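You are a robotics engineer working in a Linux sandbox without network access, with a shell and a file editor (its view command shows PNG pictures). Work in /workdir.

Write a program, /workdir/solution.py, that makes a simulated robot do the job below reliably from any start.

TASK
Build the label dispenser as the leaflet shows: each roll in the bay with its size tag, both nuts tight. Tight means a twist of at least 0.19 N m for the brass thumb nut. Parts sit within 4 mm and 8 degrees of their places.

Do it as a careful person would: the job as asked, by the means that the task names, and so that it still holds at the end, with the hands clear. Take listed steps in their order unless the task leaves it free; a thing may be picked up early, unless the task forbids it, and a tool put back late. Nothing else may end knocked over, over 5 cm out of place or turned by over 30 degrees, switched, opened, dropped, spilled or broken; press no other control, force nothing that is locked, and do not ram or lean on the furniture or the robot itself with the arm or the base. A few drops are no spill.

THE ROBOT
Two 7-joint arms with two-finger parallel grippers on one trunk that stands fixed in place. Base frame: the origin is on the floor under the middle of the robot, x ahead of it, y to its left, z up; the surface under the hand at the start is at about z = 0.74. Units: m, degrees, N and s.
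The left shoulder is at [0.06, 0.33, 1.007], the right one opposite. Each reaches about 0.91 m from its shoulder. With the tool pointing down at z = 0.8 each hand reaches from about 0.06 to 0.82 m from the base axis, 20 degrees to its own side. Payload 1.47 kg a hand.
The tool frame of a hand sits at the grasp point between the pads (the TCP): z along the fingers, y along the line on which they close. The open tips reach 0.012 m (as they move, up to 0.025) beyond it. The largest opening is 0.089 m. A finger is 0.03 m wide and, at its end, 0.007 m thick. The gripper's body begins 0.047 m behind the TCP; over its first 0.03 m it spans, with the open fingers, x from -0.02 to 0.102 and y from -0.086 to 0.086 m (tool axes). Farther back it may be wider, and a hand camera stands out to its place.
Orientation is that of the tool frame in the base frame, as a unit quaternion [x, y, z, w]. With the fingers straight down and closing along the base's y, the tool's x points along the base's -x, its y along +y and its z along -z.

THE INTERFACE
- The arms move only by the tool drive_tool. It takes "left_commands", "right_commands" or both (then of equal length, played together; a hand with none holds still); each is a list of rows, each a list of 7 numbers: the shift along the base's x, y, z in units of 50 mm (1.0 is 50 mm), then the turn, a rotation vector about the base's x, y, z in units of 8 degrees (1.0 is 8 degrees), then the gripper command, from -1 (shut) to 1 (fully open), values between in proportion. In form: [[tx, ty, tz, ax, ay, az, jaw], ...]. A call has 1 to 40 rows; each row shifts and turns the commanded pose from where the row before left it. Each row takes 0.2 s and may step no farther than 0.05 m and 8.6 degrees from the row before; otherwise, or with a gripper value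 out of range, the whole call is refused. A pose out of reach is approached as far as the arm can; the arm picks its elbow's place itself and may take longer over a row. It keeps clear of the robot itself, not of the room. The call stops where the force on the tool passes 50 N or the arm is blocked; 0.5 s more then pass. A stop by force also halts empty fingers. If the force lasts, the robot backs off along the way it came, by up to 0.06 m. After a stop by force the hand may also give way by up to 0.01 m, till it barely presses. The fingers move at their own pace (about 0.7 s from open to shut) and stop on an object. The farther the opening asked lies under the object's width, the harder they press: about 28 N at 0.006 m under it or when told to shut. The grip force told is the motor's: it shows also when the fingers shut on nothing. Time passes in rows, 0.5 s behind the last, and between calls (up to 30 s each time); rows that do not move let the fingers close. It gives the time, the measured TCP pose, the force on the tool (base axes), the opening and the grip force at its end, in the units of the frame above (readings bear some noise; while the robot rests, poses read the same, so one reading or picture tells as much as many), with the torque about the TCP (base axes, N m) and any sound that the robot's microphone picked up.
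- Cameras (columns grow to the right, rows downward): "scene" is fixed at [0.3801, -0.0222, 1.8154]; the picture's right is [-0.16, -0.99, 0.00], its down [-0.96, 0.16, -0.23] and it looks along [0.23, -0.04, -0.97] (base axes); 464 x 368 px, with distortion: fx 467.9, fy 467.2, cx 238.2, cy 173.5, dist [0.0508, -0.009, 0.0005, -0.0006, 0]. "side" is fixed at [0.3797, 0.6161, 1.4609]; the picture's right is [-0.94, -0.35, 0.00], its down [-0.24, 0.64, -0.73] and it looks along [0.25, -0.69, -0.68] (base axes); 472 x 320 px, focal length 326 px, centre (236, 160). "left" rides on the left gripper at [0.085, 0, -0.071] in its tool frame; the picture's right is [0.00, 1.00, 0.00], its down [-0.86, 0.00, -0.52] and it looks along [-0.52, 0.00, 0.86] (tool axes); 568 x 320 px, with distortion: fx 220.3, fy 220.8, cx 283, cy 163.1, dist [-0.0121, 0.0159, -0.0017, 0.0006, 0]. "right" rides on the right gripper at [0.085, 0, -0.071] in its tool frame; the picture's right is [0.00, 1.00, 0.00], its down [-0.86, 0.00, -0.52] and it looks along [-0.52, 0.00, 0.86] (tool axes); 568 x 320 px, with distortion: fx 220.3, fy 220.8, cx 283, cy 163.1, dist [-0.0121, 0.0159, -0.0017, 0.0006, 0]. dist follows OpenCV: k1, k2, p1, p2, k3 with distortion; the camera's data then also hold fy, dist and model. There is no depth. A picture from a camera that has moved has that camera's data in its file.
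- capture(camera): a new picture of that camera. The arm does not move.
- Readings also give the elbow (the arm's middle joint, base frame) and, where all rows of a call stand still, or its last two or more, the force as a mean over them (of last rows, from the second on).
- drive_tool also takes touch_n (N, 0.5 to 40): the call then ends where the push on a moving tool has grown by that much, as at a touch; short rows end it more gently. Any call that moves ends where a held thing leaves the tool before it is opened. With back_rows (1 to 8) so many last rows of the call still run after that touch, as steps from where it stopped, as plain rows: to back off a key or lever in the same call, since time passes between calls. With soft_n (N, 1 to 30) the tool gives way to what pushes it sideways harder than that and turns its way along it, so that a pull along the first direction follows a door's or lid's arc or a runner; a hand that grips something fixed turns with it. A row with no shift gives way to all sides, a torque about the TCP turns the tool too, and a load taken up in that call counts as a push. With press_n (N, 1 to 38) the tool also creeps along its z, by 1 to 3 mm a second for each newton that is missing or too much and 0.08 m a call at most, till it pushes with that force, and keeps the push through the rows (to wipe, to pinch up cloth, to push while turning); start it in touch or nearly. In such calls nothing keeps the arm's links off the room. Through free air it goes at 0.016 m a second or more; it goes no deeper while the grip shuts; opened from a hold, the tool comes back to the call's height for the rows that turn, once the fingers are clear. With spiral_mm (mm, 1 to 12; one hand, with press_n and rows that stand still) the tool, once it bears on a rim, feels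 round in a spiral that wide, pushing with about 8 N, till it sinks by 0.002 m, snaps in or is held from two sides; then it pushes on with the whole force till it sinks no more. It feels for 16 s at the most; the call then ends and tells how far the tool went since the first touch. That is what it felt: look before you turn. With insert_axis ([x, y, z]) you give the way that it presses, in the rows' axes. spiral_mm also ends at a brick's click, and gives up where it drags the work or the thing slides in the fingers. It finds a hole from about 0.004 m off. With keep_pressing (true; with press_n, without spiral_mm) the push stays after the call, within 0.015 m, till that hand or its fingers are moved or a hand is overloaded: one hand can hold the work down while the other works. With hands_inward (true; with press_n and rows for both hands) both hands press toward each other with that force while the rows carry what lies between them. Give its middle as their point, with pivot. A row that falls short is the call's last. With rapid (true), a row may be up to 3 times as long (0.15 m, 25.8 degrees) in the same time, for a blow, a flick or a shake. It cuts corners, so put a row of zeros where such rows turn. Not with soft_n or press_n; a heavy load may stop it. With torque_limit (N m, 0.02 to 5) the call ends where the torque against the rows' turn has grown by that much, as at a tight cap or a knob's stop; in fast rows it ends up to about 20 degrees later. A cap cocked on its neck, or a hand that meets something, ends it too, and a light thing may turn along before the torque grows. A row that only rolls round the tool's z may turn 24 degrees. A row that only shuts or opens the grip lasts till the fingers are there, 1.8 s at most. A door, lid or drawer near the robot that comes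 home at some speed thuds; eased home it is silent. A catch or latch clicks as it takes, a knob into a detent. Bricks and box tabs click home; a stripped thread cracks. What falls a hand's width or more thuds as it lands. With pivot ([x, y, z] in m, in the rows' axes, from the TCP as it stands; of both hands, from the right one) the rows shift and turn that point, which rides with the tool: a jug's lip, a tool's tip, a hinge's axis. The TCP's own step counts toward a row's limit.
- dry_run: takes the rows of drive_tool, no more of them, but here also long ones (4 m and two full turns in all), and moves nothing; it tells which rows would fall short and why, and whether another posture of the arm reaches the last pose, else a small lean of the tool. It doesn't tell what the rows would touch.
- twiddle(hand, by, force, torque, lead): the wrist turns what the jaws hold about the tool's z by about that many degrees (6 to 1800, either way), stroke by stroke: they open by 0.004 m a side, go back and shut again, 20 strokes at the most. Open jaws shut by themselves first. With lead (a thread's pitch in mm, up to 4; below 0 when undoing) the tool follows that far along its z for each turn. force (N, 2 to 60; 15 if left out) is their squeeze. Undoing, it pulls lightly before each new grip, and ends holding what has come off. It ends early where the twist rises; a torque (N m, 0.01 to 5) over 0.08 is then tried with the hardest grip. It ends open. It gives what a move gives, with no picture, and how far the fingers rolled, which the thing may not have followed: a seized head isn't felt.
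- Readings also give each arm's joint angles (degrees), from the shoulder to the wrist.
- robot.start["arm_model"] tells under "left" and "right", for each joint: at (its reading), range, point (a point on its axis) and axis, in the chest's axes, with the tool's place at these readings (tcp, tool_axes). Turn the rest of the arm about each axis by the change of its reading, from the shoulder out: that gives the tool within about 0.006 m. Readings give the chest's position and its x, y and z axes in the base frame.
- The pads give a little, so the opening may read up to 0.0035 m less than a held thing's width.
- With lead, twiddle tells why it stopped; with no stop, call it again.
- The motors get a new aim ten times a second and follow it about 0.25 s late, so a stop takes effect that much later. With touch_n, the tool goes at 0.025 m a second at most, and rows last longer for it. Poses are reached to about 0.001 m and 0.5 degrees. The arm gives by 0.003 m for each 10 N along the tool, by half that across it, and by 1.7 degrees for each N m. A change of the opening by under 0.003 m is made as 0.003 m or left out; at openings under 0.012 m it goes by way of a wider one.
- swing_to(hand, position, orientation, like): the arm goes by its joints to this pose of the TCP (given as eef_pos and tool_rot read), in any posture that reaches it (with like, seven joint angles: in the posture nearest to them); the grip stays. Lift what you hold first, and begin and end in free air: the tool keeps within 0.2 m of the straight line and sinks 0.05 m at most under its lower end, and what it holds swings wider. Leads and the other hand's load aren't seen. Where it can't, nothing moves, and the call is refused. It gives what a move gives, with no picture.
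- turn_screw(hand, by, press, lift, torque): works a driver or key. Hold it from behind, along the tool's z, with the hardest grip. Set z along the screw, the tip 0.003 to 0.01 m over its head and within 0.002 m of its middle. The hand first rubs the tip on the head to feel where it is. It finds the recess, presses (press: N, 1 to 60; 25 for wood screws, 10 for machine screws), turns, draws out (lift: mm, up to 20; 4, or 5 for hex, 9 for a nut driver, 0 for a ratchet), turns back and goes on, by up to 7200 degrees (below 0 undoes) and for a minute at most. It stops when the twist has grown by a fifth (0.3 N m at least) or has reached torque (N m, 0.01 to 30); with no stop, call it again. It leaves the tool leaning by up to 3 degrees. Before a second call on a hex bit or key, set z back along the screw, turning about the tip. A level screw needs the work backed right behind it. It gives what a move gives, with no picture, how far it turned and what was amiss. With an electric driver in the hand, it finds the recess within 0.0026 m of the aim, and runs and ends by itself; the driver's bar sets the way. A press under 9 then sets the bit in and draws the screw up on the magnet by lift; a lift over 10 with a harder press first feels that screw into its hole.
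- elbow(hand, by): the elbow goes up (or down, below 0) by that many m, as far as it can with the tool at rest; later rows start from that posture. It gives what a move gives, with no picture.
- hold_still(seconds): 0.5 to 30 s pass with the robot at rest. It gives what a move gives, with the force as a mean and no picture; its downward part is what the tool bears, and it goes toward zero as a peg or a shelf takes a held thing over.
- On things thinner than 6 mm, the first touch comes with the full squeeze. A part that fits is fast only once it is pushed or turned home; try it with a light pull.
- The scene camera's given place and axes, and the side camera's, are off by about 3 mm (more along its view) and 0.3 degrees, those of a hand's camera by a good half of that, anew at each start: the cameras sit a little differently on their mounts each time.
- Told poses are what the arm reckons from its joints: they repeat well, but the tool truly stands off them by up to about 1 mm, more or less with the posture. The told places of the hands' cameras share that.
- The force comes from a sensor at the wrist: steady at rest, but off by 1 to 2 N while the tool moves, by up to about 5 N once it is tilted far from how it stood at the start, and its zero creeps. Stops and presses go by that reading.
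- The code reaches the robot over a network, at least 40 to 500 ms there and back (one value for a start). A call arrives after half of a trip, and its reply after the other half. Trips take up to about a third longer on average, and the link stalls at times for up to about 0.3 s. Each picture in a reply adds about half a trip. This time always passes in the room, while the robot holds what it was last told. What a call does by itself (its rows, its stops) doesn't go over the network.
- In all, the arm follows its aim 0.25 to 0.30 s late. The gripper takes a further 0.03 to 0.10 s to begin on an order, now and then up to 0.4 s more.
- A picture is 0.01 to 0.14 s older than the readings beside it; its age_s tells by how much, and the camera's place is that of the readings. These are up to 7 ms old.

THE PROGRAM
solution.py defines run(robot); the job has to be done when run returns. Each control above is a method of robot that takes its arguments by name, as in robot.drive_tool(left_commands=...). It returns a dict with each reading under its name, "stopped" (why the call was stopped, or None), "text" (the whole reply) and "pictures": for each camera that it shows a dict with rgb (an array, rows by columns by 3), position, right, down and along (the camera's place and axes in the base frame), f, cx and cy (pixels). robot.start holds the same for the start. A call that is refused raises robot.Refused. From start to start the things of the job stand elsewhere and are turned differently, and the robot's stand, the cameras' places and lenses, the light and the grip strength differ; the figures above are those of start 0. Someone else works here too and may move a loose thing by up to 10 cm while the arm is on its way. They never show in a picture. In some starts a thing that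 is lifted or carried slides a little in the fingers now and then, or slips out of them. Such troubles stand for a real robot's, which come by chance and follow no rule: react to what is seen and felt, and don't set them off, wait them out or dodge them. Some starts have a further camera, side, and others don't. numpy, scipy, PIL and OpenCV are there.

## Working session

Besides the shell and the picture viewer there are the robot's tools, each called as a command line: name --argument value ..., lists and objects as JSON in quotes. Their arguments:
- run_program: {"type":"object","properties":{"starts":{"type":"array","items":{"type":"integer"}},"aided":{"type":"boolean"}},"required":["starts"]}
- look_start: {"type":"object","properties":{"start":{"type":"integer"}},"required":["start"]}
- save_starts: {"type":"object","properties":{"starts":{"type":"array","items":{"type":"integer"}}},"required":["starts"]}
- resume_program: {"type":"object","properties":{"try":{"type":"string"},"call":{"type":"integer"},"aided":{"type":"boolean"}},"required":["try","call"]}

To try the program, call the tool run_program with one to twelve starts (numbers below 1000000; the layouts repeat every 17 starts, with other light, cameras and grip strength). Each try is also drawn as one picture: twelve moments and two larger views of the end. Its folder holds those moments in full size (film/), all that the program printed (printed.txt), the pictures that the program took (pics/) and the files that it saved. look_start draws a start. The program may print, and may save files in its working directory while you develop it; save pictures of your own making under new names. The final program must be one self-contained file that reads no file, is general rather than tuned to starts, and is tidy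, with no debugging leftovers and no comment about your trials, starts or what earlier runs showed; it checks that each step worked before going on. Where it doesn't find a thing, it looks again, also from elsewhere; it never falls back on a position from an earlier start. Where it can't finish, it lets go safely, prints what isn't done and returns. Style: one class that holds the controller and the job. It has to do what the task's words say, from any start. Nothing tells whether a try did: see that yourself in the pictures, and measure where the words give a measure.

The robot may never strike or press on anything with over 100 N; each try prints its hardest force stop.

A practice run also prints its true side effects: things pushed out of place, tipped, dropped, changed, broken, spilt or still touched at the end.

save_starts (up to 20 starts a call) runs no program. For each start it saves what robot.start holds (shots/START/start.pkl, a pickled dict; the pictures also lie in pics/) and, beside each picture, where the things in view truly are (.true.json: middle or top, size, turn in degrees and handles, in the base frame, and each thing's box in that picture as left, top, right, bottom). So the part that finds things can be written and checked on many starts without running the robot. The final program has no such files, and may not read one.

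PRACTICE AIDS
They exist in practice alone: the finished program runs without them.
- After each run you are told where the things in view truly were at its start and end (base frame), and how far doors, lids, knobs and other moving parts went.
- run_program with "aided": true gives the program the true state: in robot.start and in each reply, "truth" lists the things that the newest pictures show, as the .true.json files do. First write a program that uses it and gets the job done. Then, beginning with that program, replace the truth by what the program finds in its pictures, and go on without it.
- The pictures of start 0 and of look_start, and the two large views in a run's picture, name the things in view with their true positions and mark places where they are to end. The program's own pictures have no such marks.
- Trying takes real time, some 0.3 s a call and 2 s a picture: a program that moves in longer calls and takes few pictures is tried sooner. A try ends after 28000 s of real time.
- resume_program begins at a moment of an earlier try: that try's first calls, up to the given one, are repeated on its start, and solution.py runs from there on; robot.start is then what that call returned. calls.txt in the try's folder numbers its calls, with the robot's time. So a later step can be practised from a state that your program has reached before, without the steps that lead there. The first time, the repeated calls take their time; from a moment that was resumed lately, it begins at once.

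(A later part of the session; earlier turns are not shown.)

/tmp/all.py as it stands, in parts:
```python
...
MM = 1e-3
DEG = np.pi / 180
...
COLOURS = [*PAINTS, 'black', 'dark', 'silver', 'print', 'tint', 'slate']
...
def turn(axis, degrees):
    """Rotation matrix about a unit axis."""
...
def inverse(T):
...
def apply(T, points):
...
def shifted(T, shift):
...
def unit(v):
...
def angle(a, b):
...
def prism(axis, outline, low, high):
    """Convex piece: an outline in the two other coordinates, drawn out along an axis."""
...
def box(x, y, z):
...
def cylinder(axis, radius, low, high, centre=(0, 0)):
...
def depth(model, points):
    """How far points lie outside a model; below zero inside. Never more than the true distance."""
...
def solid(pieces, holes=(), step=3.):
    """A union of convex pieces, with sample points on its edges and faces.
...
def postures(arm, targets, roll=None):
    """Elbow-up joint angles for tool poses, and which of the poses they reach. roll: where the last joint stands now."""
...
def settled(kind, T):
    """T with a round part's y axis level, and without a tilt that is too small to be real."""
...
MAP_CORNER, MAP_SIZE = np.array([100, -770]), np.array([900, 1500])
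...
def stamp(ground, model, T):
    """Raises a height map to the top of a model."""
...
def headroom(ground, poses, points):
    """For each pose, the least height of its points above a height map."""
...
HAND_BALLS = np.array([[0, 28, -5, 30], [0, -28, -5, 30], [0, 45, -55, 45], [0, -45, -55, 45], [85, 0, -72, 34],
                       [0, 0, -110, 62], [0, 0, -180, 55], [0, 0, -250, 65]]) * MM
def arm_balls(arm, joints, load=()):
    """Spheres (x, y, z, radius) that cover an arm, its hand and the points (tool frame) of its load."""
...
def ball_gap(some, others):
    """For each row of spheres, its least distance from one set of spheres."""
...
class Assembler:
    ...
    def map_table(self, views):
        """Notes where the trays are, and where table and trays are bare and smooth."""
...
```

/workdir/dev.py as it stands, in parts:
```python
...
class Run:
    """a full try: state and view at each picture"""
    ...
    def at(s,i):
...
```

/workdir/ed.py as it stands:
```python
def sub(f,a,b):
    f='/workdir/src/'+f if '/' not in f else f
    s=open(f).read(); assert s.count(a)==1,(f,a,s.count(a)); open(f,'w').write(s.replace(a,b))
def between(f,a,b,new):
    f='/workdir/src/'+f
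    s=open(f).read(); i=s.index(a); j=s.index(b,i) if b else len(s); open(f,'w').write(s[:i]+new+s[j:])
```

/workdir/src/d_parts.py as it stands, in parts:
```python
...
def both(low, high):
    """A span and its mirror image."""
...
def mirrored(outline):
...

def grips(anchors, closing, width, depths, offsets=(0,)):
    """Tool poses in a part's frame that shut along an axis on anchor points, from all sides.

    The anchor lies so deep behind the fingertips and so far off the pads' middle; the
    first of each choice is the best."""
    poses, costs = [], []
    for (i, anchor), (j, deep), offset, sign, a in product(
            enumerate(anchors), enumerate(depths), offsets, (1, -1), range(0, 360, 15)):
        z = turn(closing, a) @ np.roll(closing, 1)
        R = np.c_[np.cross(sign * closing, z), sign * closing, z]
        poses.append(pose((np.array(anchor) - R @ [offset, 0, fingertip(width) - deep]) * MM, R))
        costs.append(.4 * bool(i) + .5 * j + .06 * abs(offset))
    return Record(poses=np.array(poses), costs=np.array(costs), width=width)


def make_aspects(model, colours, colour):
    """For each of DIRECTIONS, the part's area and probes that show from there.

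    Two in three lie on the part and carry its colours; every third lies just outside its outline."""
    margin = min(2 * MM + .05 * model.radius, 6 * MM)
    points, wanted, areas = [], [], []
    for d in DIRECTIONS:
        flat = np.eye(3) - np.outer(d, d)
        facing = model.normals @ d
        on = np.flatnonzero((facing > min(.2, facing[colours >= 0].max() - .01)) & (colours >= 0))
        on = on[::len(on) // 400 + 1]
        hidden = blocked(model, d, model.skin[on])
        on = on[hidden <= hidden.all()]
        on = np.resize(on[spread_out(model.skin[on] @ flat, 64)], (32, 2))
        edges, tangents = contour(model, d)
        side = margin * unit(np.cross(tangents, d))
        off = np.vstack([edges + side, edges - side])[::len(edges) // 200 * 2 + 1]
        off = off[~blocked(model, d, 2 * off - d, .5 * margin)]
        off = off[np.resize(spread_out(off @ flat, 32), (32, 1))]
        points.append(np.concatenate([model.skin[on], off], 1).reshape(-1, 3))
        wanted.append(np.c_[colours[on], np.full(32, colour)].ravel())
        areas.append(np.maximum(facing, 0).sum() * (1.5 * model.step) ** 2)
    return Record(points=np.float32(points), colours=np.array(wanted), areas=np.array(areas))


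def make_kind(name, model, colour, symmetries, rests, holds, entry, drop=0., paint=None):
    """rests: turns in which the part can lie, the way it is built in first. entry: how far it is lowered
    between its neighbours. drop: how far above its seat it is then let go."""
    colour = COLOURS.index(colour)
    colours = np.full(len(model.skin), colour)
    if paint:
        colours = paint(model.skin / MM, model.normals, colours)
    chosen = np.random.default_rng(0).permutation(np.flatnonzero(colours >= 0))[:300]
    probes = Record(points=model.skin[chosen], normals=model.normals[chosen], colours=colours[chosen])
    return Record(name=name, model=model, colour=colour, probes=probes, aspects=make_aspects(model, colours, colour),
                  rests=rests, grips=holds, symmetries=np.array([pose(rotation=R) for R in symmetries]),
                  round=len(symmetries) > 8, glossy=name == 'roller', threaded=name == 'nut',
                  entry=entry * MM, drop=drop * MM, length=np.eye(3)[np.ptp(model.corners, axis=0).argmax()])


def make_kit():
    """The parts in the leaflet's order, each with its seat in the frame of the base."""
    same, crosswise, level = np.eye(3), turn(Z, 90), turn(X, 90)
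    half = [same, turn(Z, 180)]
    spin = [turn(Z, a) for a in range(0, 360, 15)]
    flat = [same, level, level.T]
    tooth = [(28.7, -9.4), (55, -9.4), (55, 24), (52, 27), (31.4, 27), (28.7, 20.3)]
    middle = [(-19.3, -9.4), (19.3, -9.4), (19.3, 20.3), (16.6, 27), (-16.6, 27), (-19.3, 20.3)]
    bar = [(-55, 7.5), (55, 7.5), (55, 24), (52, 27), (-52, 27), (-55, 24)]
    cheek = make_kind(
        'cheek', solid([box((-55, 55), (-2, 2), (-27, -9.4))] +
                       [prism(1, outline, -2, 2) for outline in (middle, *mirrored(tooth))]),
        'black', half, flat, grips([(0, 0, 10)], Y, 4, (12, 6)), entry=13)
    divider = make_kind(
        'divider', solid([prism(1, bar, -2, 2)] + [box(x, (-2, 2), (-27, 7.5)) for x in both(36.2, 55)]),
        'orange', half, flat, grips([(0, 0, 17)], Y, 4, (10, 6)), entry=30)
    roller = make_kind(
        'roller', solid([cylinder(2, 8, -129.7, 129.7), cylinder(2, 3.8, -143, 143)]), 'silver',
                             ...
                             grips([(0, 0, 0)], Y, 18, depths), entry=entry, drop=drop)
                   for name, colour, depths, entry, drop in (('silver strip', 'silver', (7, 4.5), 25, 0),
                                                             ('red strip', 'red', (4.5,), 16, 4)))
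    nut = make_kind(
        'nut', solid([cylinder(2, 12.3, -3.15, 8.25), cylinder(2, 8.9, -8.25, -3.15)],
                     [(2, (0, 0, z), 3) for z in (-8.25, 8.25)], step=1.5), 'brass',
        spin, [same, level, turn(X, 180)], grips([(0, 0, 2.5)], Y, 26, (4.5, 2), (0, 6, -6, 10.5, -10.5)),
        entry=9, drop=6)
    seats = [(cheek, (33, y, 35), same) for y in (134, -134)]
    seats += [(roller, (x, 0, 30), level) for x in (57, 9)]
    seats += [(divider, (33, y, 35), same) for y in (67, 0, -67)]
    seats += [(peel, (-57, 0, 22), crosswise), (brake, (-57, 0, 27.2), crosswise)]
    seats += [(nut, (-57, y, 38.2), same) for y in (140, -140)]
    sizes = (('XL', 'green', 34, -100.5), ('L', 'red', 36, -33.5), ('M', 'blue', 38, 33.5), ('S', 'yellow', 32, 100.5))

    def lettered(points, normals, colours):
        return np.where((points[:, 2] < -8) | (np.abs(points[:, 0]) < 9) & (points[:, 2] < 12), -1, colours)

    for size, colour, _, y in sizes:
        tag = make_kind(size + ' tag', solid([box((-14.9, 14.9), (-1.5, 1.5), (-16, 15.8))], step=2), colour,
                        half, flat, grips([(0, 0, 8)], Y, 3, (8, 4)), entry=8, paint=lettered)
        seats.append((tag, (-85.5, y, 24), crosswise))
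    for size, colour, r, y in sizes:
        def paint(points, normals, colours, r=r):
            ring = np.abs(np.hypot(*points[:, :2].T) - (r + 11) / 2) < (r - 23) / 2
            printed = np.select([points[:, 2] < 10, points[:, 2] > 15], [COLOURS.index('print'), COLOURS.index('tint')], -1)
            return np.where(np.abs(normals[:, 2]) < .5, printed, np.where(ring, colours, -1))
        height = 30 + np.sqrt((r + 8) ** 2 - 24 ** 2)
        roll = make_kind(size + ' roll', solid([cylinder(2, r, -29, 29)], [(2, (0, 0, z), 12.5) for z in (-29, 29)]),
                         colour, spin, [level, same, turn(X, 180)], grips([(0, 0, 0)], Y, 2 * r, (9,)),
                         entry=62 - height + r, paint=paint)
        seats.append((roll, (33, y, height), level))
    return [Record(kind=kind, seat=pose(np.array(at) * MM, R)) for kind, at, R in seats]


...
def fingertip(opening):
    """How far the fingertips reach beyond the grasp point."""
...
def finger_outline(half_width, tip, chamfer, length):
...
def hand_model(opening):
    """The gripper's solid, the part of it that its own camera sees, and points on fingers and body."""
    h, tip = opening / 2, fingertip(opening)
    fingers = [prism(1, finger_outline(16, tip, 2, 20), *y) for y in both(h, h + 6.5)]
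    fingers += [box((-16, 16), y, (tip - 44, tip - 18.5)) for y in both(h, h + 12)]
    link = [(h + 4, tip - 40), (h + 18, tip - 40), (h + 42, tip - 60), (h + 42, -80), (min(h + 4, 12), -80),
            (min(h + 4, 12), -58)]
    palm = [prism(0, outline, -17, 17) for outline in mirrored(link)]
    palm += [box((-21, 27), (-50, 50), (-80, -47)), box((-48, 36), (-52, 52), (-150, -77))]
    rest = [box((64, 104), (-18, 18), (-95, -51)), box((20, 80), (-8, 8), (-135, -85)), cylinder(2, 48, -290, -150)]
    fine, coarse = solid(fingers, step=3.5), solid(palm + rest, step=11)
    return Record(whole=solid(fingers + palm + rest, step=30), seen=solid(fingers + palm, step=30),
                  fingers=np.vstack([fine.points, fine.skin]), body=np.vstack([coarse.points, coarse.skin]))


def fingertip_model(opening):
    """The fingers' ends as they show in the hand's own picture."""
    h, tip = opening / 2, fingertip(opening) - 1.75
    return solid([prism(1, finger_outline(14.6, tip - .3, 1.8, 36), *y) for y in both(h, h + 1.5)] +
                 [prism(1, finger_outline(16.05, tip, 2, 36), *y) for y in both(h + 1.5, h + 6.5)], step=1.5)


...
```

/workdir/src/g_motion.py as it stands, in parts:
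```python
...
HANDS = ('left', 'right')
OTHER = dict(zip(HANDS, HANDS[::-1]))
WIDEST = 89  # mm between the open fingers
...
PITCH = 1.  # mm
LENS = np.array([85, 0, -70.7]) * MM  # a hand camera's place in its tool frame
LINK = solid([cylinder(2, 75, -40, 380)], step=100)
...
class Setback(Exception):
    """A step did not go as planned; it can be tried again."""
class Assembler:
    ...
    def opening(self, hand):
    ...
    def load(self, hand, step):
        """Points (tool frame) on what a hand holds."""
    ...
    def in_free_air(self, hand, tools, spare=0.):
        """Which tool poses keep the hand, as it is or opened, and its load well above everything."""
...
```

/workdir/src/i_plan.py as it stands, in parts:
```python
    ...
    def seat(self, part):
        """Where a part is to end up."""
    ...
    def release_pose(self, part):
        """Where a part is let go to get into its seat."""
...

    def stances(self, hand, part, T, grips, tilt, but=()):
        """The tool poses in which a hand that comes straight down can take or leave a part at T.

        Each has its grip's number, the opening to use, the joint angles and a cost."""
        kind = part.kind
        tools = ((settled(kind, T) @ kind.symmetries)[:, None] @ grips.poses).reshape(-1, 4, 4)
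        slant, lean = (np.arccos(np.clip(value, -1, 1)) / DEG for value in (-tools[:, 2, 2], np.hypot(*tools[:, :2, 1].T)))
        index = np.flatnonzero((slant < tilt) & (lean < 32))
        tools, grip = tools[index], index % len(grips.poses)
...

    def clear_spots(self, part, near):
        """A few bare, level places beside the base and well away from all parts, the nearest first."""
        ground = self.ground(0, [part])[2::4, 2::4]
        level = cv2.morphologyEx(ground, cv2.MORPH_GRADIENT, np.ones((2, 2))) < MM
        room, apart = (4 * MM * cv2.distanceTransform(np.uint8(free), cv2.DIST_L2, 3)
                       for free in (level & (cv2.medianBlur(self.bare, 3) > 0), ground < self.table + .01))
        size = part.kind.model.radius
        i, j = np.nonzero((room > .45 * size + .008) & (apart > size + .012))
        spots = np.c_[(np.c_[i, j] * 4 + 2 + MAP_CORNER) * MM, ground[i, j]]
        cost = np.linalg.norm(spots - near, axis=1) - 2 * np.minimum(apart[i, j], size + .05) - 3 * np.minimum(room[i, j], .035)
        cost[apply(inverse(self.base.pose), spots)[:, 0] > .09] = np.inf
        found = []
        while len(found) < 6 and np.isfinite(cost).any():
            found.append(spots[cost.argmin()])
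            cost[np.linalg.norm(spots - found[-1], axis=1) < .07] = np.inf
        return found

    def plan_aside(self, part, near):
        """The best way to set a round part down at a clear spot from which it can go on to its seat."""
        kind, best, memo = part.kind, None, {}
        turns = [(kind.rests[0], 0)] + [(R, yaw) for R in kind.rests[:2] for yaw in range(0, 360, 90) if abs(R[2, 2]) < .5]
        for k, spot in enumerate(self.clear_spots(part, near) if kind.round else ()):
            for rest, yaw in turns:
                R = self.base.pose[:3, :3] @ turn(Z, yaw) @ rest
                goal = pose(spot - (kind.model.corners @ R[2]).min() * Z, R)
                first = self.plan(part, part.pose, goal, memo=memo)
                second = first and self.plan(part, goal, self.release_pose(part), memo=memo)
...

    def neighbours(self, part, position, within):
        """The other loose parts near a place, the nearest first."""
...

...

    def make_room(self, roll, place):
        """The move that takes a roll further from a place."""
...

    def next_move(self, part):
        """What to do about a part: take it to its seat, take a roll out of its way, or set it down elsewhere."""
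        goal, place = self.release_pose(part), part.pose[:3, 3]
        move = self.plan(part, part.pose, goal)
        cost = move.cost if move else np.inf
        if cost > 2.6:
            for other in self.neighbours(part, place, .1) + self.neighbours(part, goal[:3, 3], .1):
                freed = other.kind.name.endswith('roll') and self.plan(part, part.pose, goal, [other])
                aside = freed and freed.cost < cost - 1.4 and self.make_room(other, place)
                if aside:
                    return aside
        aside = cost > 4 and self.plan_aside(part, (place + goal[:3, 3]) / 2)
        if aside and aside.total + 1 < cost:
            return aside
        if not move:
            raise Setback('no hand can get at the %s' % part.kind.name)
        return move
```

```bash
cd /workdir
python - <<'E'
from ed import *
between('d_parts.py','def grips(','def make_aspects','''def grips(anchors, closing, width, depths, offsets=(0,), cost=0.):
    """Tool poses in a part's frame that shut along an axis on anchor points, from all sides.

    The anchor lies so deep behind the fingertips and so far off the pads' middle; the
    first of each choice is the best."""
    poses, costs = [], []
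    for (i, anchor), (j, deep), offset, sign, a in product(
            enumerate(anchors), enumerate(depths), offsets, (1, -1), range(0, 360, 15)):
        z = turn(closing, a) @ np.roll(closing, 1)
        R = np.c_[np.cross(sign * closing, z), sign * closing, z]
        poses.append(pose((np.array(anchor) - R @ [offset, 0, fingertip(width) - deep]) * MM, R))
        costs.append(cost + .4 * i + .5 * j + .06 * abs(offset))
    return Record(poses=np.array(poses), costs=np.array(costs), widths=np.full(len(poses), width))


def joined(records):
    return Record(**{name: np.concatenate([vars(record)[name] for record in records]) for name in vars(records[0])})


''')
between('d_parts.py','def make_kind(','def make_kit','''def make_kind(name, model, colour, symmetries, rests, holds, entry, drop=0., paint=None):
    """rests: turns in which the part can lie, the way it is built in first. holds: its usual grips, then those for
    when it has fallen. entry: how far it is lowered between its neighbours. drop: how far above its seat it is let go."""
    colour = COLOURS.index(colour)
    colours = np.full(len(model.skin), colour)
    if paint:
        colours = paint(model.skin / MM, model.normals, colours)
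    chosen = np.random.default_rng(0).permutation(np.flatnonzero(colours >= 0))[:300]
    probes = Record(points=model.skin[chosen], normals=model.normals[chosen], colours=colours[chosen])
    return Record(name=name, model=model, colour=colour, probes=probes, aspects=make_aspects(model, colours, colour),
                  rests=rests, grips=holds and (holds[0], joined(holds)), fallen=None,
                  symmetries=np.array([pose(rotation=R) for R in symmetries]), round=len(symmetries) > 8,
                  glossy=name == 'roller', threaded=name == 'nut', lettered=name.endswith('tag'),
                  entry=entry * MM, drop=drop * MM, length=np.eye(3)[np.ptp(model.corners, axis=0).argmax()])


''')
between('d_parts.py',"    cheek = make_kind(","    seats = [(cheek",'''    notched = solid([box((-55, 55), (-2, 2), (-27, -9.4))] + [prism(1, edge, -2, 2) for edge in (middle, *mirrored(tooth))])
    holds = [grips([(0, 0, 10)], Y, 4, (12, 6)), grips([(42, 0, 15), (44, 0, -15), (0, 0, -17)], Y, 4, (10, 5), cost=.8),
             grips([(42, 0, 0), (0, 0, 0)], Z, 54, (2, 5), (0, 8, -8), cost=1)]
    cheek, lit = (make_kind('cheek', notched, colour, half, flat, holds, entry=13) for colour in ('black', 'dark'))
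    cheek.fallen = lit  # its faces look grey once they are turned up to the light
    divider = make_kind(
        'divider', solid([prism(1, bar, -2, 2)] + [box(x, (-2, 2), (-27, 7.5)) for x in both(36.2, 55)]), 'orange', half, flat,
        [grips([(0, 0, 17)], Y, 4, (10, 6)), grips([(38, 0, 17), (45, 0, -14)], Y, 4, (10, 5), cost=.8),
         grips([(45, 0, 0)], Z, 54, (2, 5), (0, 7, -7), cost=1), grips([(12, 0, 17.2)], Z, 19, (2, 5), (0, 6, -6), cost=1),
         grips([(45.6, 0, -14)], X, 19, (2, 5), (0, 6, -6), cost=1.4)], entry=30)
    roller = make_kind(
        'roller', solid([cylinder(2, 8, -129.7, 129.7), cylinder(2, 3.8, -143, 143)]), 'silver',
        [a @ b for a in (same, turn(X, 180)) for b in spin], [level],
        [grips([(0, 0, 0), (0, 0, 25)], Y, 16, (7,)), grips([(0, 0, z) for z in (0, 25, 50, 75)], Y, 16, (7, 3.5), cost=1)],
        entry=40)
    strip = solid([box((-152, 152), (-9, 9), (-2, 2))], [(2, (x, 0, z), 3.7) for x in (-140, 140) for z in (-2, 2)])
    spare = [grips([(x, 0, 0) for x in (0, 30, 60, 95, 130, 148)], Y, 18, (4.5, 2), cost=1),
             grips([(45, 0, 0), (90, 0, 0)], Z, 4, (7, 0), cost=1)]
    peel, brake = (make_kind(name, strip, colour, [a @ b for a in half for b in (same, turn(X, 180))], [same],
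                             [grips([(0, 0, 0)], Y, 18, depths), *spare], entry=entry, drop=drop)
                   for name, colour, depths, entry, drop in (('silver strip', 'silver', (7, 4.5), 25, 0),
                                                             ('red strip', 'red', (4.5, 3), 16, 4)))
    nut = make_kind(
        'nut', solid([cylinder(2, 12.3, -3.15, 8.25), cylinder(2, 8.9, -8.25, -3.15)],
                     [(2, (0, 0, z), 3) for z in (-8.25, 8.25)], step=1.5), 'brass', spin, [same, level, turn(X, 180)],
        [grips([(0, 0, 2.5)], Y, 26, (4.5, 2), (0, 6, -6, 10.5, -10.5)), grips([(0, 0, 0)], Z, 16, (4, 0), (0, 10, -10), cost=1)],
        entry=9, drop=6)
''')
sub('d_parts.py',"""    for size, colour, _, y in sizes:
        tag = make_kind(size + ' tag', solid([box((-14.9, 14.9), (-1.5, 1.5), (-16, 15.8))], step=2), colour,
                        half, flat, grips([(0, 0, 8)], Y, 3, (8, 4)), entry=8, paint=lettered)
""","""    holds = [grips([(0, 0, 8)], Y, 3, (8, 4)), grips([(0, 0, 0)], Y, 3, (0, -5, -9), (0, 10, -10), cost=.8)]
    holds += [grips([(0, 0, 0)], axis, width, (1.5, 5), (0, 8, -8, 14, -14, 19, -19), cost=1) for axis, width in ((X, 30), (Z, 32))]
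    for size, colour, _, y in sizes:
        tag = make_kind(size + ' tag', solid([box((-14.9, 14.9), (-1.5, 1.5), (-16, 15.8))], step=2), colour,
                        half, flat, holds, entry=8, paint=lettered)
""")
sub('d_parts.py',"""                         colour, spin, [level, same, turn(X, 180)], grips([(0, 0, 0)], Y, 2 * r, (9,)),
                         entry=62 - height + r, paint=paint)""","""                         colour, spin, [level, same, turn(X, 180)], holds, entry=62 - height + r, paint=paint)""")
sub('d_parts.py',"""        roll = make_kind(size""","""        holds = [grips([(0, 0, 0)], Y, 2 * r, (9,)), grips([(0, 0, 0)], Y, 2 * r, (5,), (0, 12, -12, 24, -24), cost=1),
                 grips([(0, 0, 0)], Z, 58, (0, -14), cost=1)]
        roll = make_kind(size""")
sub('d_parts.py',"""    fingers = [prism(1, finger_outline(16, tip, 2, 20), *y) for y in both(h, h + 6.5)]
""","""    fingers = [prism(1, finger_outline(16, tip, 2, 20), *y) for y in both(h, h + 7)]
    fingers += [box((-16, 16), y, (tip - 20, tip - 9)) for y in both(h, h + 8.5)]
""")
between('i_plan.py','    def stances(','    def clear_spots','''    def stances(self, hand, part, T, grips, tilt, but=(), slanting=False):
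        """The tool poses in which a hand that comes straight down can take or leave a part at T.

        Each has its grip, the opening to use, the joint angles and a cost. With slanting, the hand may also
        come down behind the pose, by the distance back, and go on along its fingers."""
        kind = part.kind
        tools = ((settled(kind, T) @ kind.symmetries)[:, None] @ grips.poses).reshape(-1, 4, 4)
        slant, lean = (np.arccos(np.clip(value, -1, 1)) / DEG for value in (-tools[:, 2, 2], np.hypot(*tools[:, :2, 1].T)))
        index = np.flatnonzero((slant < tilt) & (lean < (60 if slanting else 32)))
        tools, grip = tools[index], index % len(grips.poses)
        own = np.zeros(MAP_SIZE, np.float32)
        stamp(own, kind.model, T)
        cost, (opening, back) = np.full(len(tools), np.inf), np.zeros((2, len(tools)))
        for (play, margin, least, toll), width, behind in product(FITS, np.unique(grips.widths[grip]), (0, .025)[:1 + slanting]):
            wide = int(np.clip(width + 2 * play, 13, WIDEST))
            left = np.flatnonzero(np.isinf(cost) & (grips.widths[grip] == width))
            ground, opened, ready = self.ground(margin, [part, *but]), hand_model(wide), tools @ pose(-behind * Z)
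            tests = [(ground, tools, opened.fingers, least), (ground, tools, hand_model(width).fingers, least),
                     (own, ready, hand_model(wide - 3).fingers, 1), (own, ready, opened.body, 1),
                     (self.ground(margin + 2, [part, *but]), tools, opened.body, 1)]
            tests += [(ground, ready, np.vstack([opened.fingers, opened.body]), 1)] * bool(behind)
            for heights, poses, points, room in tests:
                left = left[headroom(heights, poses[left], points) > room * MM]
            if behind:
                left = left[[slides_on(kind.model, inverse(T) @ tool, wide - 3) for tool in tools[left]]]
            cost[left], opening[left], back[left] = toll + 20 * behind, wide, behind
        cost += grips.costs[grip] / 2 + (slant[index] / 40) ** 2 + (lean[index] / (40 if slanting else 20)) ** 2
        for bad in self.failed:
            cost += 2 * ((np.linalg.norm(tools[:, :2, 3] - bad[:2, 3], axis=1) < .012) & (tools[:, 2, 3] > bad[2, 3] - .06) &
                         (np.abs(tools[:, :3, 1] @ bad[:3, 1]) > .9))
        keep = np.flatnonzero(np.isfinite(cost))
        joints = np.zeros((len(tools), 7))
        for lift in (.12, 0):
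            if len(keep):
                joints[keep], reached = postures(self.arms[hand], [shifted(tool, lift * Z) for tool in tools[keep]])
                keep = keep[reached]
        cost += .6 * np.linalg.norm(T[:3, 3] - self.arms[hand].points[0]) - .3 + np.abs(joints[:, 6]) / 900 + np.maximum(60 - joints[:, 3], 0) / 40
        return [Record(hand=hand, number=grip[k], grip=grips.poses[grip[k]], width=grips.widths[grip[k]], cost=cost[k],
                       pose=tools[k] @ inverse(grips.poses[grip[k]]), opening=opening[k], back=back[k], joints=joints[k])
                for k in keep[cost[keep].argsort()]]

    def plan(self, part, start, goal, but=(), memo=None, fallen=False):
        """The best way for one hand to take a part from one pose to another, if there is one."""
        memo = {} if memo is None else memo

        def stances(hand, T, tilt, slanting):
            key = hand, T.tobytes(), tilt, slanting, fallen
            if key not in memo:
                memo[key] = self.stances(hand, part, T, part.kind.grips[fallen], tilt, but, slanting)
            return memo[key]

        best = None
        for tilt, enough in ((18, 1.6 + 3 * fallen), (38, 2.6 + 3 * fallen), (66, np.inf)):
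            for hand in HANDS:
                takes, leaves = stances(hand, start, tilt, fallen), {}
                for leave in stances(hand, goal, tilt, False) if takes else ():
                    leaves.setdefault(leave.number, []).append(leave)
                for take in takes:
                    for leave in leaves.get(take.number, ()):
                        cost = take.cost + leave.cost + np.abs(take.joints - leave.joints).sum() / 600
                        if not best or cost < best.cost:
                            best = Record(part=part, take=take, leave=leave, cost=cost, meeting=None, aside=False)
            if best and best.cost < enough:
                break
        return best

    def meeting(self, take, grip):
        """A pose in free air in which a part that one hand has taken can be gripped by the other."""
        a, b = take.grip[:3, 2], grip[:3, 2]
        down, across = -Z, -Y * np.sign(self.arms[take.hand].points[0, 1])
        R = np.c_[down, across, np.cross(down, across)] @ np.c_[unit(a + b), unit(a - b), unit(np.cross(b, a))].T
        choices = np.array(list(product((.34, .42), (.15, .22), (0, 25, -25, 50, -50), (0, 20, -20), (0, 15, -15))))
        poses = np.array([pose([x, 0, self.table + height], turn(Z, yaw) @ turn(Y, lean) @ turn(X, roll) @ R)
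                          for x, height, yaw, lean, roll in choices])
        cost, links = np.abs(choices) @ [0, 10, .01, .02, .03], []
        for hand, tools in ((take.hand, poses @ take.grip), (OTHER[take.hand], poses @ grip)):
            arm = self.arms[hand]
            joints, reached = postures(arm, tools)
            far, reached_far = postures(arm, tools @ pose(-STANDOFF * Z))
            cost[~(reached & reached_far & self.in_free_air(hand, tools, .02)) | (np.abs(far - joints).max(1) > 60)] = np.inf
            cost += np.abs(joints[:, 6]) / 300 + np.maximum(25 - np.abs(joints[:, 5]), 0) / 10
            links.append(arm_balls(arm, joints)[:, len(HAND_BALLS) - 2:])
        for k in cost.argsort():
            if np.isfinite(cost[k]) and ball_gap(links[0][k:k + 1], links[1][k])[0] > .02:
                return poses[k]

    def plan_passing(self, part, start, goal):
        """The best way for one hand to take a part and pass it to the other, which leaves it at the goal."""
        kind, options = part.kind, []
        for hand in HANDS:
            takes = self.stances(hand, part, start, kind.grips[1], 66, slanting=True)[:60]
            leaves = self.stances(OTHER[hand], part, goal, kind.grips[1], 38)[:60] if takes else ()
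            for take, leave, twin in product(takes, leaves, kind.symmetries):
                opposed = take.grip[:3, 2] @ twin[:3, :3] @ leave.grip[:3, 2]
                if -.6 < opposed < .55:
                    options.append((take.cost + leave.cost + abs(opposed) + 2, take, leave, twin))
        for cost, take, leave, twin in sorted(options, key=lambda option: option[0])[:3000]:
            if hands_clear(take.grip, take.width, twin @ leave.grip, leave.width):
                meeting = self.meeting(take, twin @ leave.grip)
                if meeting is not None:
                    return Record(part=part, take=take, leave=leave, cost=cost, meeting=(meeting, meeting @ twin), aside=False)

''')
between('i_plan.py','    def plan_aside(','    def neighbours','''    def plan_aside(self, part, near, fallen=False):
        """The best way to set a part down at a clear spot from which it can go on to its seat."""
        kind, best, memo = part.kind, None, {}
        if kind.round:
            rests = kind.rests[:1] + [turn(Z, yaw) @ R for R in kind.rests[:2] for yaw in range(0, 360, 90) if abs(R[2, 2]) < .5]
        else:
            rests = [turn(Z, yaw) @ R for R in kind.rests[1:2] for yaw in range(0, 360, 90)]
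        for k, spot in enumerate(self.clear_spots(part, near)[:6 - 3 * fallen]):
            for rest in rests:
                R = self.base.pose[:3, :3] @ rest
                goal = pose(spot - (kind.model.corners @ R[2]).min() * Z, R)
                first = self.plan(part, part.pose, goal, memo=memo, fallen=fallen)
                if first and (not best or first.cost < best.total - 1):
                    second = (self.plan(part, goal, self.release_pose(part), memo=memo) if kind.round else
                              self.plan_passing(part, goal, self.release_pose(part)))
                    if second and (not best or first.cost + second.cost < best.total):
                        best, first.total, first.aside = first, first.cost + second.cost, True
            if best and (best.total < 3 + 2 * k or fallen):
                break
        return best

''')
between('i_plan.py','    def next_move(',None,'''    def next_move(self, part):
        """What to do about a part: take it to its seat, take a roll out of its way, or set it down elsewhere."""
        kind, goal, place = part.kind, self.release_pose(part), part.pose[:3, 3]
        move = self.plan(part, part.pose, goal)
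        cost = move.cost if move else np.inf
        rolls = [other for spot in (place, goal[:3, 3]) for other in self.neighbours(part, spot, .1) if other.kind.name.endswith('roll')]
        for roll in rolls if cost > 2.6 else ():
            freed = self.plan(part, part.pose, goal, [roll])
            aside = freed and freed.cost < cost - 1.4 and self.make_room(roll, place)
            if aside:
                return aside
        if cost > 4:
            moves = [move, self.plan(part, part.pose, goal, fallen=True), not kind.round and self.plan_passing(part, part.pose, goal)]
            move = min(filter(None, moves), key=lambda move: move.cost, default=None)
            cost = move.cost if move else np.inf
        for fallen in (False, True):
            aside = cost > (9 if fallen else 4) and (fallen or kind.round) and self.plan_aside(part, (place + goal[:3, 3]) / 2, fallen)
            if aside and aside.total + 1 < cost:
                return aside
        for roll in () if move else rolls:
            move = move or self.make_room(roll, place)
        if not move:
            raise Setback('no hand can get at the %s' % kind.name)
        return move
''')
sub('g_motion.py',"LENS = np.array([85","""STANDOFF = .16  # from where a hand comes in to take a part over from the other
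# Ways to fit the hand in, the best first: play of each finger, margin beside it and room under it (mm), then a toll.
FITS = ((6, 4, 1, 0), (3, 4, 1, .6), (6, 2, -1.2, 1.3), (3, 2, -1.2, 1.8), (2, 1, -1.2, 3))
LENS = np.array([85""")
sub('d_parts.py',"def fingertip_model(",'''def slides_on(model, tool, opening):
    """Whether a hand can come along its fingers to a pose, given in a part's frame, without meeting the part."""
    points = apply(inverse(tool), model.points)
    return depth(hand_model(opening).whole, np.vstack([points + back * Z for back in (0, .008, .016, .025)])).min() > 0


def hands_clear(first, first_width, second, second_width):
    """Whether two hands with these grips on one part stay apart, also as they open and as either draws back."""
    one, two = (hand_model(int(np.clip(width + 12, 15, 89))) for width in (first_width, second_width))
    for near, far, T in ((one, two, inverse(first) @ second), (two, one, inverse(second) @ first)):
        for back in (0, .02, .05):
            for points, margin in ((far.fingers[::3], 3 * MM), (far.body[::2], 8 * MM)):
                if depth(near.whole, apply(T, points - back * Z)).min() < margin:
                    return False
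    return depth(hand_model(first_width).whole, apply(inverse(first) @ second, two.fingers[::3])).min() > 3 * MM


def fingertip_model(''')
E
cat > t51.py <<'E'
from dev import *
def show(a,m):
    t,l=m.take,m.leave
    s='%s %s w%d o%d back%d tilt%d cost %.1f'%(m.part.kind.name,t.hand,t.width,t.opening,t.back*1000,angle((t.pose@t.grip)[:3,2],-Z),m.cost)
    s+=' | at %s'%((t.grip[:3,3]+t.grip[:3,2]*fingertip(t.width)*MM)*1000).round()
    s+=' | leave %s w%d tilt%d'%(l.hand,l.width,angle((l.pose@l.grip)[:3,2],-Z))
    if m.meeting: s+=' at %s PASS %s'%(((l.grip[:3,3]+l.grip[:3,2]*fingertip(l.width)*MM)*1000).round(),(m.meeting[0][:3,3]*1000).round())
    if m.aside: s+=' ASIDE %s'%(l.pose[:3,3]*1000).round()
    return s
if __name__=='__main__':
  for n in sys.argv[1:]:
    R=Run('020_start'+n)
    for c in pickle.load(open('dd/cases%s.pkl'%n,'rb')):
        if c['k'] not in c['found']: continue
        a=R.at(c['i']); a.wood,a.bare=R.final['wood'],R.final['bare']; a.map_table([]); p=a.parts[c['k']]; p.pose=c['fit']['pose']
        t=time.time()
        try: s=show(a,a.next_move(p))
        except Setback as e: s='NONE '+str(e)
        print(n,c['k'],p.kind.name,(apply(inverse(a.base.pose),p.pose[:3,3])*1000).round(),p.pose[2,:3].round(1),'=>',s,'%.0fs'%(time.time()-t),flush=True)
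E
export OMP_NUM_THREADS=1 OPENBLAS_NUM_THREADS=1; (timeout 550 python t51.py 122 123 127 > dd/h1.txt 2>&1 &  timeout 550 python t51.py 125 131 134 > dd/h2.txt 2>&1; wait); cat dd/h1.txt dd/h2.txt | tr -s ' ' | sed 's/\. / /g;s/\.]/]/g' | cut -c1-210
```

```text
122 0 cheek [33 29 17] [ 0 -1 0.3] => M roll left w76 o88 back0 tilt0 cost 0.4 | at [-9 0 -0] | leave left w76 tilt0 ASIDE [590 432 778] 2s
122 1 cheek [ -68 -217 35] [-0 -0 1] => cheek right w4 o16 back0 tilt0 cost 0.1 | at [ 0 0 -2] | leave right w4 tilt0 0s
122 4 divider [ 52 -69 18] [0.1 1 0 ] => divider right w54 o66 back0 tilt8 cost 2.7 | at [45 -2 0] | leave left w4 tilt0 at [0 0 7] PASS [420 0 890] 2s
122 5 divider [ 94 -103 16] [-0.2 1 0.2] => divider right w54 o66 back0 tilt14 cost 2.9 | at [44 2 0] | leave left w4 tilt0 at [0 0 7] PASS [420 0 890] 2s
122 11 XL tag [-45 192 24] [0 0 1] => XL tag left w3 o15 back0 tilt14 cost 2.0 | at [-2 0 0] | leave left w3 tilt14 0s
122 12 L tag [-86 106 30] [0.5 0 0.9] => L tag right w3 o15 back0 tilt12 cost 0.6 | at [-2 0 0] | leave right w3 tilt14 0s
122 2 roller [ 16 -210 22] [ 0 1 -0.1] => roller right w16 o28 back0 tilt4 cost 0.7 | at [ 7 0 25] | leave right w16 tilt0 0s
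122 13 M tag [-16 59 8] [-0.1 0.9 -0.3] => NONE no hand can get at the M tag 2s
122 3 roller [ -2 -339 16] [-0.1 1 -0 ] => roller right w16 o28 back0 tilt0 cost 0.3 | at [-7 0 -0] | leave right w16 tilt0 0s
122 7 silver strip [-109 5 3] [ 0 -0 1] => NONE no hand can get at the silver strip 1s
122 9 nut [-90 198 16] [-0.1 -0 1 ] => nut left w26 o38 back0 tilt0 cost 0.1 | at [ 0 0 -2] | leave left w26 tilt0 2s
122 16 L roll [116 184 44] [ 0.1 1 -0 ] => L roll left w72 o84 back0 tilt14 cost 3.8 | at [ 5 0 -12] | leave left w72 tilt0 1s
122 8 red strip [-112 6 10] [-0 0.1 1 ] => red strip right w18 o22 back25 tilt7 cost 6.8 | at [148 0 -5] | leave right w18 tilt0 3s
122 17 M roll [ 22 120 47] [ 0.2 1 -0 ] => M roll right w76 o88 back0 tilt0 cost 0.3 | at [-9 0 -0] | leave right w76 tilt0 0s
123 4 divider [ 45 -47 35] [-0 0 1] => divider left w4 o16 back0 tilt15 cost 0.7 | at [-3 0 7] | leave left w4 tilt14 0s
123 5 divider [ 56 -54 35] [0 0 1] => divider right w4 o16 back0 tilt0 cost 0.3 | at [0 0 7] | leave right w4 tilt0 0s
123 6 divider [ 28 -154 22] [0 0.7 0.7] => NONE no hand can get at the divider 5s
123 11 XL tag [-50 180 24] [ 0 -0 1] => XL tag left w3 o15 back0 tilt0 cost 0.5 | at [0 0 0] | leave left w3 tilt0 0s
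123 12 L tag [-102 -105 12] [-0.2 0.8 0.5] => L tag right w30 o42 back0 tilt45 cost 4.4 | at [ 0 18 -6] | leave right w30 tilt14 4s
123 13 M tag [-48 89 9] [-0 1 -0] => M tag left w32 o38 back0 tilt0 cost 5.0 | at [0 2 0] | leave right w30 tilt0 at [ 0 -0 -2] PASS [420 0 890] 4s
123 14 S tag [-102 219 24] [-0 -0 1] => S tag left w3 o15 back0 tilt0 cost 0.3 | at [0 0 0] | leave left w3 tilt0 0s
123 10 nut [-64 -7 17] [ 0 -0.1 1 ] => nut right w26 o38 back0 tilt14 cost 0.5 | at [-1 0 -2] | leave right w26 tilt14 2s
123 18 S roll [-28 308 40] [0.8 0.5 0 ] => S roll left w64 o76 back0 tilt0 cost 0.5 | at [-9 0 -0] | leave left w64 tilt0 0s
123 2 roller [ 62 -198 29] [-0 1 -0] => roller right w16 o28 back0 tilt0 cost 0.5 | at [-7 0 -0] | leave right w16 tilt0 0s
123 7 silver strip [-172 -6 18] [-0 0 1] => silver strip right w18 o24 back0 tilt0 cost 2.6 | at [0 0 5] | leave right w18 tilt0 1s
123 3 roller [ 25 -90 69] [0.4 0.9 0 ] => roller right w16 o28 back0 tilt2 cost 0.4 | at [7 0 0] | leave right w16 tilt0 0s
123 8 red strip [-110 3 3] [-0 -0.1 1 ] => NONE no hand can get at the red strip 1s
127 0 cheek [ -3 -150 36] [-0 0 1] => cheek right w4 o16 back0 tilt0 cost 0.4 | at [ 0 0 -2] | leave right w4 tilt0 0s
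127 1 cheek [ -22 -177 20] [-0 -0.8 0.6] => cheek right w4 o16 back25 tilt51 cost 5.6 | at [42 0 10] | leave right w4 tilt0 1s
127 4 divider [45 5 50] [ 0 -0 1] => divider right w4 o16 back0 tilt0 cost 0.3 | at [0 0 7] | leave right w4 tilt0 0s
127 5 divider [ 60 -150 27] [ 0.1 1 -0 ] => divider right w54 o66 back0 tilt11 cost 2.9 | at [44 -2 0] | leave left w4 tilt0 at [0 0 7] PASS [420 0 890] 3s
127 11 XL tag [-107 233 9] [ 0 -1 -0] => XL tag left w32 o36 back0 tilt59 cost 9.2 | at [11 16 0] | leave right w30 tilt0 at [ 0 -8 -2] PASS [420 0 890] 25s
127 12 L tag [-83 7 17] [0.1 0.9 0.3] => L tag right w30 o42 back0 tilt40 cost 3.6 | at [ 0 6 -5] | leave right w30 tilt30 5s
125 4 divider [ 70 -138 44] [-0.3 -0 1 ] => divider right w4 o16 back0 tilt2 cost 1.8 | at [41 0 7] | leave right w4 tilt15 1s
125 5 divider [ 75 -147 11] [-0 -1 -0] => NONE no hand can get at the divider 2s
125 6 divider [ 44 -190 24] [-0 -1 0] => divider right w54 o66 back0 tilt0 cost 2.8 | at [45 -2 0] | leave left w4 tilt0 at [0 0 7] PASS [420 0 890] 3s
125 11 XL tag [-32 46 9] [0 1 0] => XL tag right w32 o44 back0 tilt14 cost 4.1 | at [-19 3 0] | leave right w32 tilt14 ASIDE [ 494 -296 749] 13s
125 12 L tag [-77 25 25] [-0 -0 1] => L tag left w3 o15 back0 tilt0 cost 0.3 | at [0 0 0] | leave left w3 tilt0 0s
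125 13 M tag [-79 236 9] [-0 -1 -0] => M tag left w30 o42 back0 tilt0 cost 4.8 | at [ 0 2 19] | leave left w30 tilt0 ASIDE [394 264 749] 24s
125 14 S tag [-70 182 10] [-0 -1 0] => S tag right w32 o44 back0 tilt0 cost 4.5 | at [0 2 0] | leave left w30 tilt0 at [ 0 -0 -2] PASS [340 0 890] 3s
125 9 nut [-141 277 16] [ 0 -0 1] => nut left w26 o38 back0 tilt0 cost 0.1 | at [ 0 0 -2] | leave left w26 tilt0 2s
125 10 nut [16 46 21] [ 0.5 0.2 -0.8] => NONE no hand can get at the nut 8s
125 15 XL roll [109 178 41] [-0.5 0.9 0 ] => XL roll left w68 o80 back0 tilt15 cost 2.6 | at [-9 0 -0] | leave left w68 tilt0 1s
125 18 S roll [ 32 167 37] [-0 0 1] => S roll left w64 o76 back0 tilt59 cost 6.0 | at [-16 0 18] | leave left w64 tilt30 13s
125 7 silver strip [-179 5 19] [-0 -0 1] => silver strip left w18 o30 back0 tilt0 cost 0.8 | at [ 0 0 -5] | leave left w18 tilt0 0s
125 8 red strip [-109 6 2] [ 0 -0 1] => NONE no hand can get at the red strip 1s
131 11 XL tag [-82 273 24] [ 0 -0 1] => XL tag left w3 o15 back0 tilt0 cost 0.6 | at [0 0 0] | leave left w3 tilt0 0s
131 12 L tag [-103 172 24] [ 0 -0 1] => L tag left w3 o15 back0 tilt0 cost 0.4 | at [0 0 0] | leave left w3 tilt0 0s
131 13 M tag [-93 73 15] [ 0.1 -0.9 0.3] => M tag left w30 o42 back0 tilt40 cost 4.2 | at [ 0 11 -8] | leave left w30 tilt30 4s
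131 14 S tag [-85 139 24] [-0 0 1] => S tag left w3 o15 back0 tilt0 cost 0.3 | at [0 0 0] | leave left w3 tilt0 0s
131 9 nut [-154 355 14] [0.3 0.8 0.5] => nut left w26 o38 back0 tilt2 cost 3.4 | at [-9 0 9] | leave left w26 tilt59 17s
131 10 nut [-68 94 21] [ 0.1 -1 -0 ] => nut right w26 o38 back0 tilt0 cost 0.6 | at [-5 0 2] | leave right w26 tilt0 ASIDE [ 610 -192 760] 38s
131 15 XL roll [123 158 39] [-0.9 -0.2 -0.2] => XL roll left w68 o80 back0 tilt32 cost 5.4 | at [-11 0 22] | leave left w68 tilt14 ASIDE [730 468 774] 7s
131 18 S roll [ 28 171 40] [-0.1 1 -0 ] => S roll left w64 o76 back0 tilt0 cost 0.4 | at [9 0 0] | leave left w64 tilt0 0s
131 7 silver strip [-110 -9 8] [-0 0.3 1 ] => NONE no hand can get at the silver strip 1s
131 8 red strip [-92 -1 20] [-0 -0.2 1 ] => red strip right w18 o30 back0 tilt9 cost 0.7 | at [0 0 5] | leave right w18 tilt0 0s
134 4 divider [ 70 -75 45] [-0.3 0 0.9] => divider right w4 o16 back0 tilt5 cost 0.6 | at [3 0 7] | leave right w4 tilt15 0s
134 5 divider [ 43 -218 36] [ 0 -0 1] => divider right w4 o16 back0 tilt0 cost 0.2 | at [0 0 7] | leave right w4 tilt0 0s
134 6 divider [ 90 -51 26] [ 0.4 0.9 -0 ] => divider left w54 o66 back0 tilt4 cost 2.8 | at [44 -2 0] | leave right w4 tilt0 at [0 0 7] PASS [340 0 890] 2s
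134 11 XL tag [-34 82 25] [0 0 1] => XL tag right w3 o15 back0 tilt0 cost 0.3 | at [0 0 0] | leave right w3 tilt0 0s
134 12 L tag [-57 -4 10] [-0 -1 -0] => L tag right w30 o42 back0 tilt15 cost 4.3 | at [ 0 -3 -19] | leave left w3 tilt0 at [-0 0 5] PASS [340 0 890] 4s
134 13 M tag [-74 170 10] [ 0 -1 -0] => M tag left w30 o42 back0 tilt15 cost 4.4 | at [ 0 -3 -19] | leave right w3 tilt0 at [-0 0 5] PASS [340 0 890] 4s
134 14 S tag [-135 201 14] [-0 -1 0.3] => S tag left w30 o42 back0 tilt28 cost 5.3 | at [ 0 5 -7] | leave left w30 tilt44 5s
134 15 XL roll [107 165 43] [-0.6 0.8 0 ] => XL roll right w58 o70 back0 tilt15 cost 1.8 | at [0 0 0] | leave right w58 tilt0 1s
134 18 S roll [ 20 182 40] [-0.3 1 0 ] => M roll left w76 o88 back0 tilt15 cost 1.2 | at [9 0 0] | leave left w76 tilt0 ASIDE [590 424 778] 1s
134 7 silver strip [-78 5 16] [-0 0 1] => silver strip right w18 o30 back0 tilt15 cost 2.9 | at [1 0 4] | leave right w18 tilt14 1s
134 8 red strip [-110 2 6] [-0 0.3 1 ] => NONE no hand can get at the red strip 1s
```

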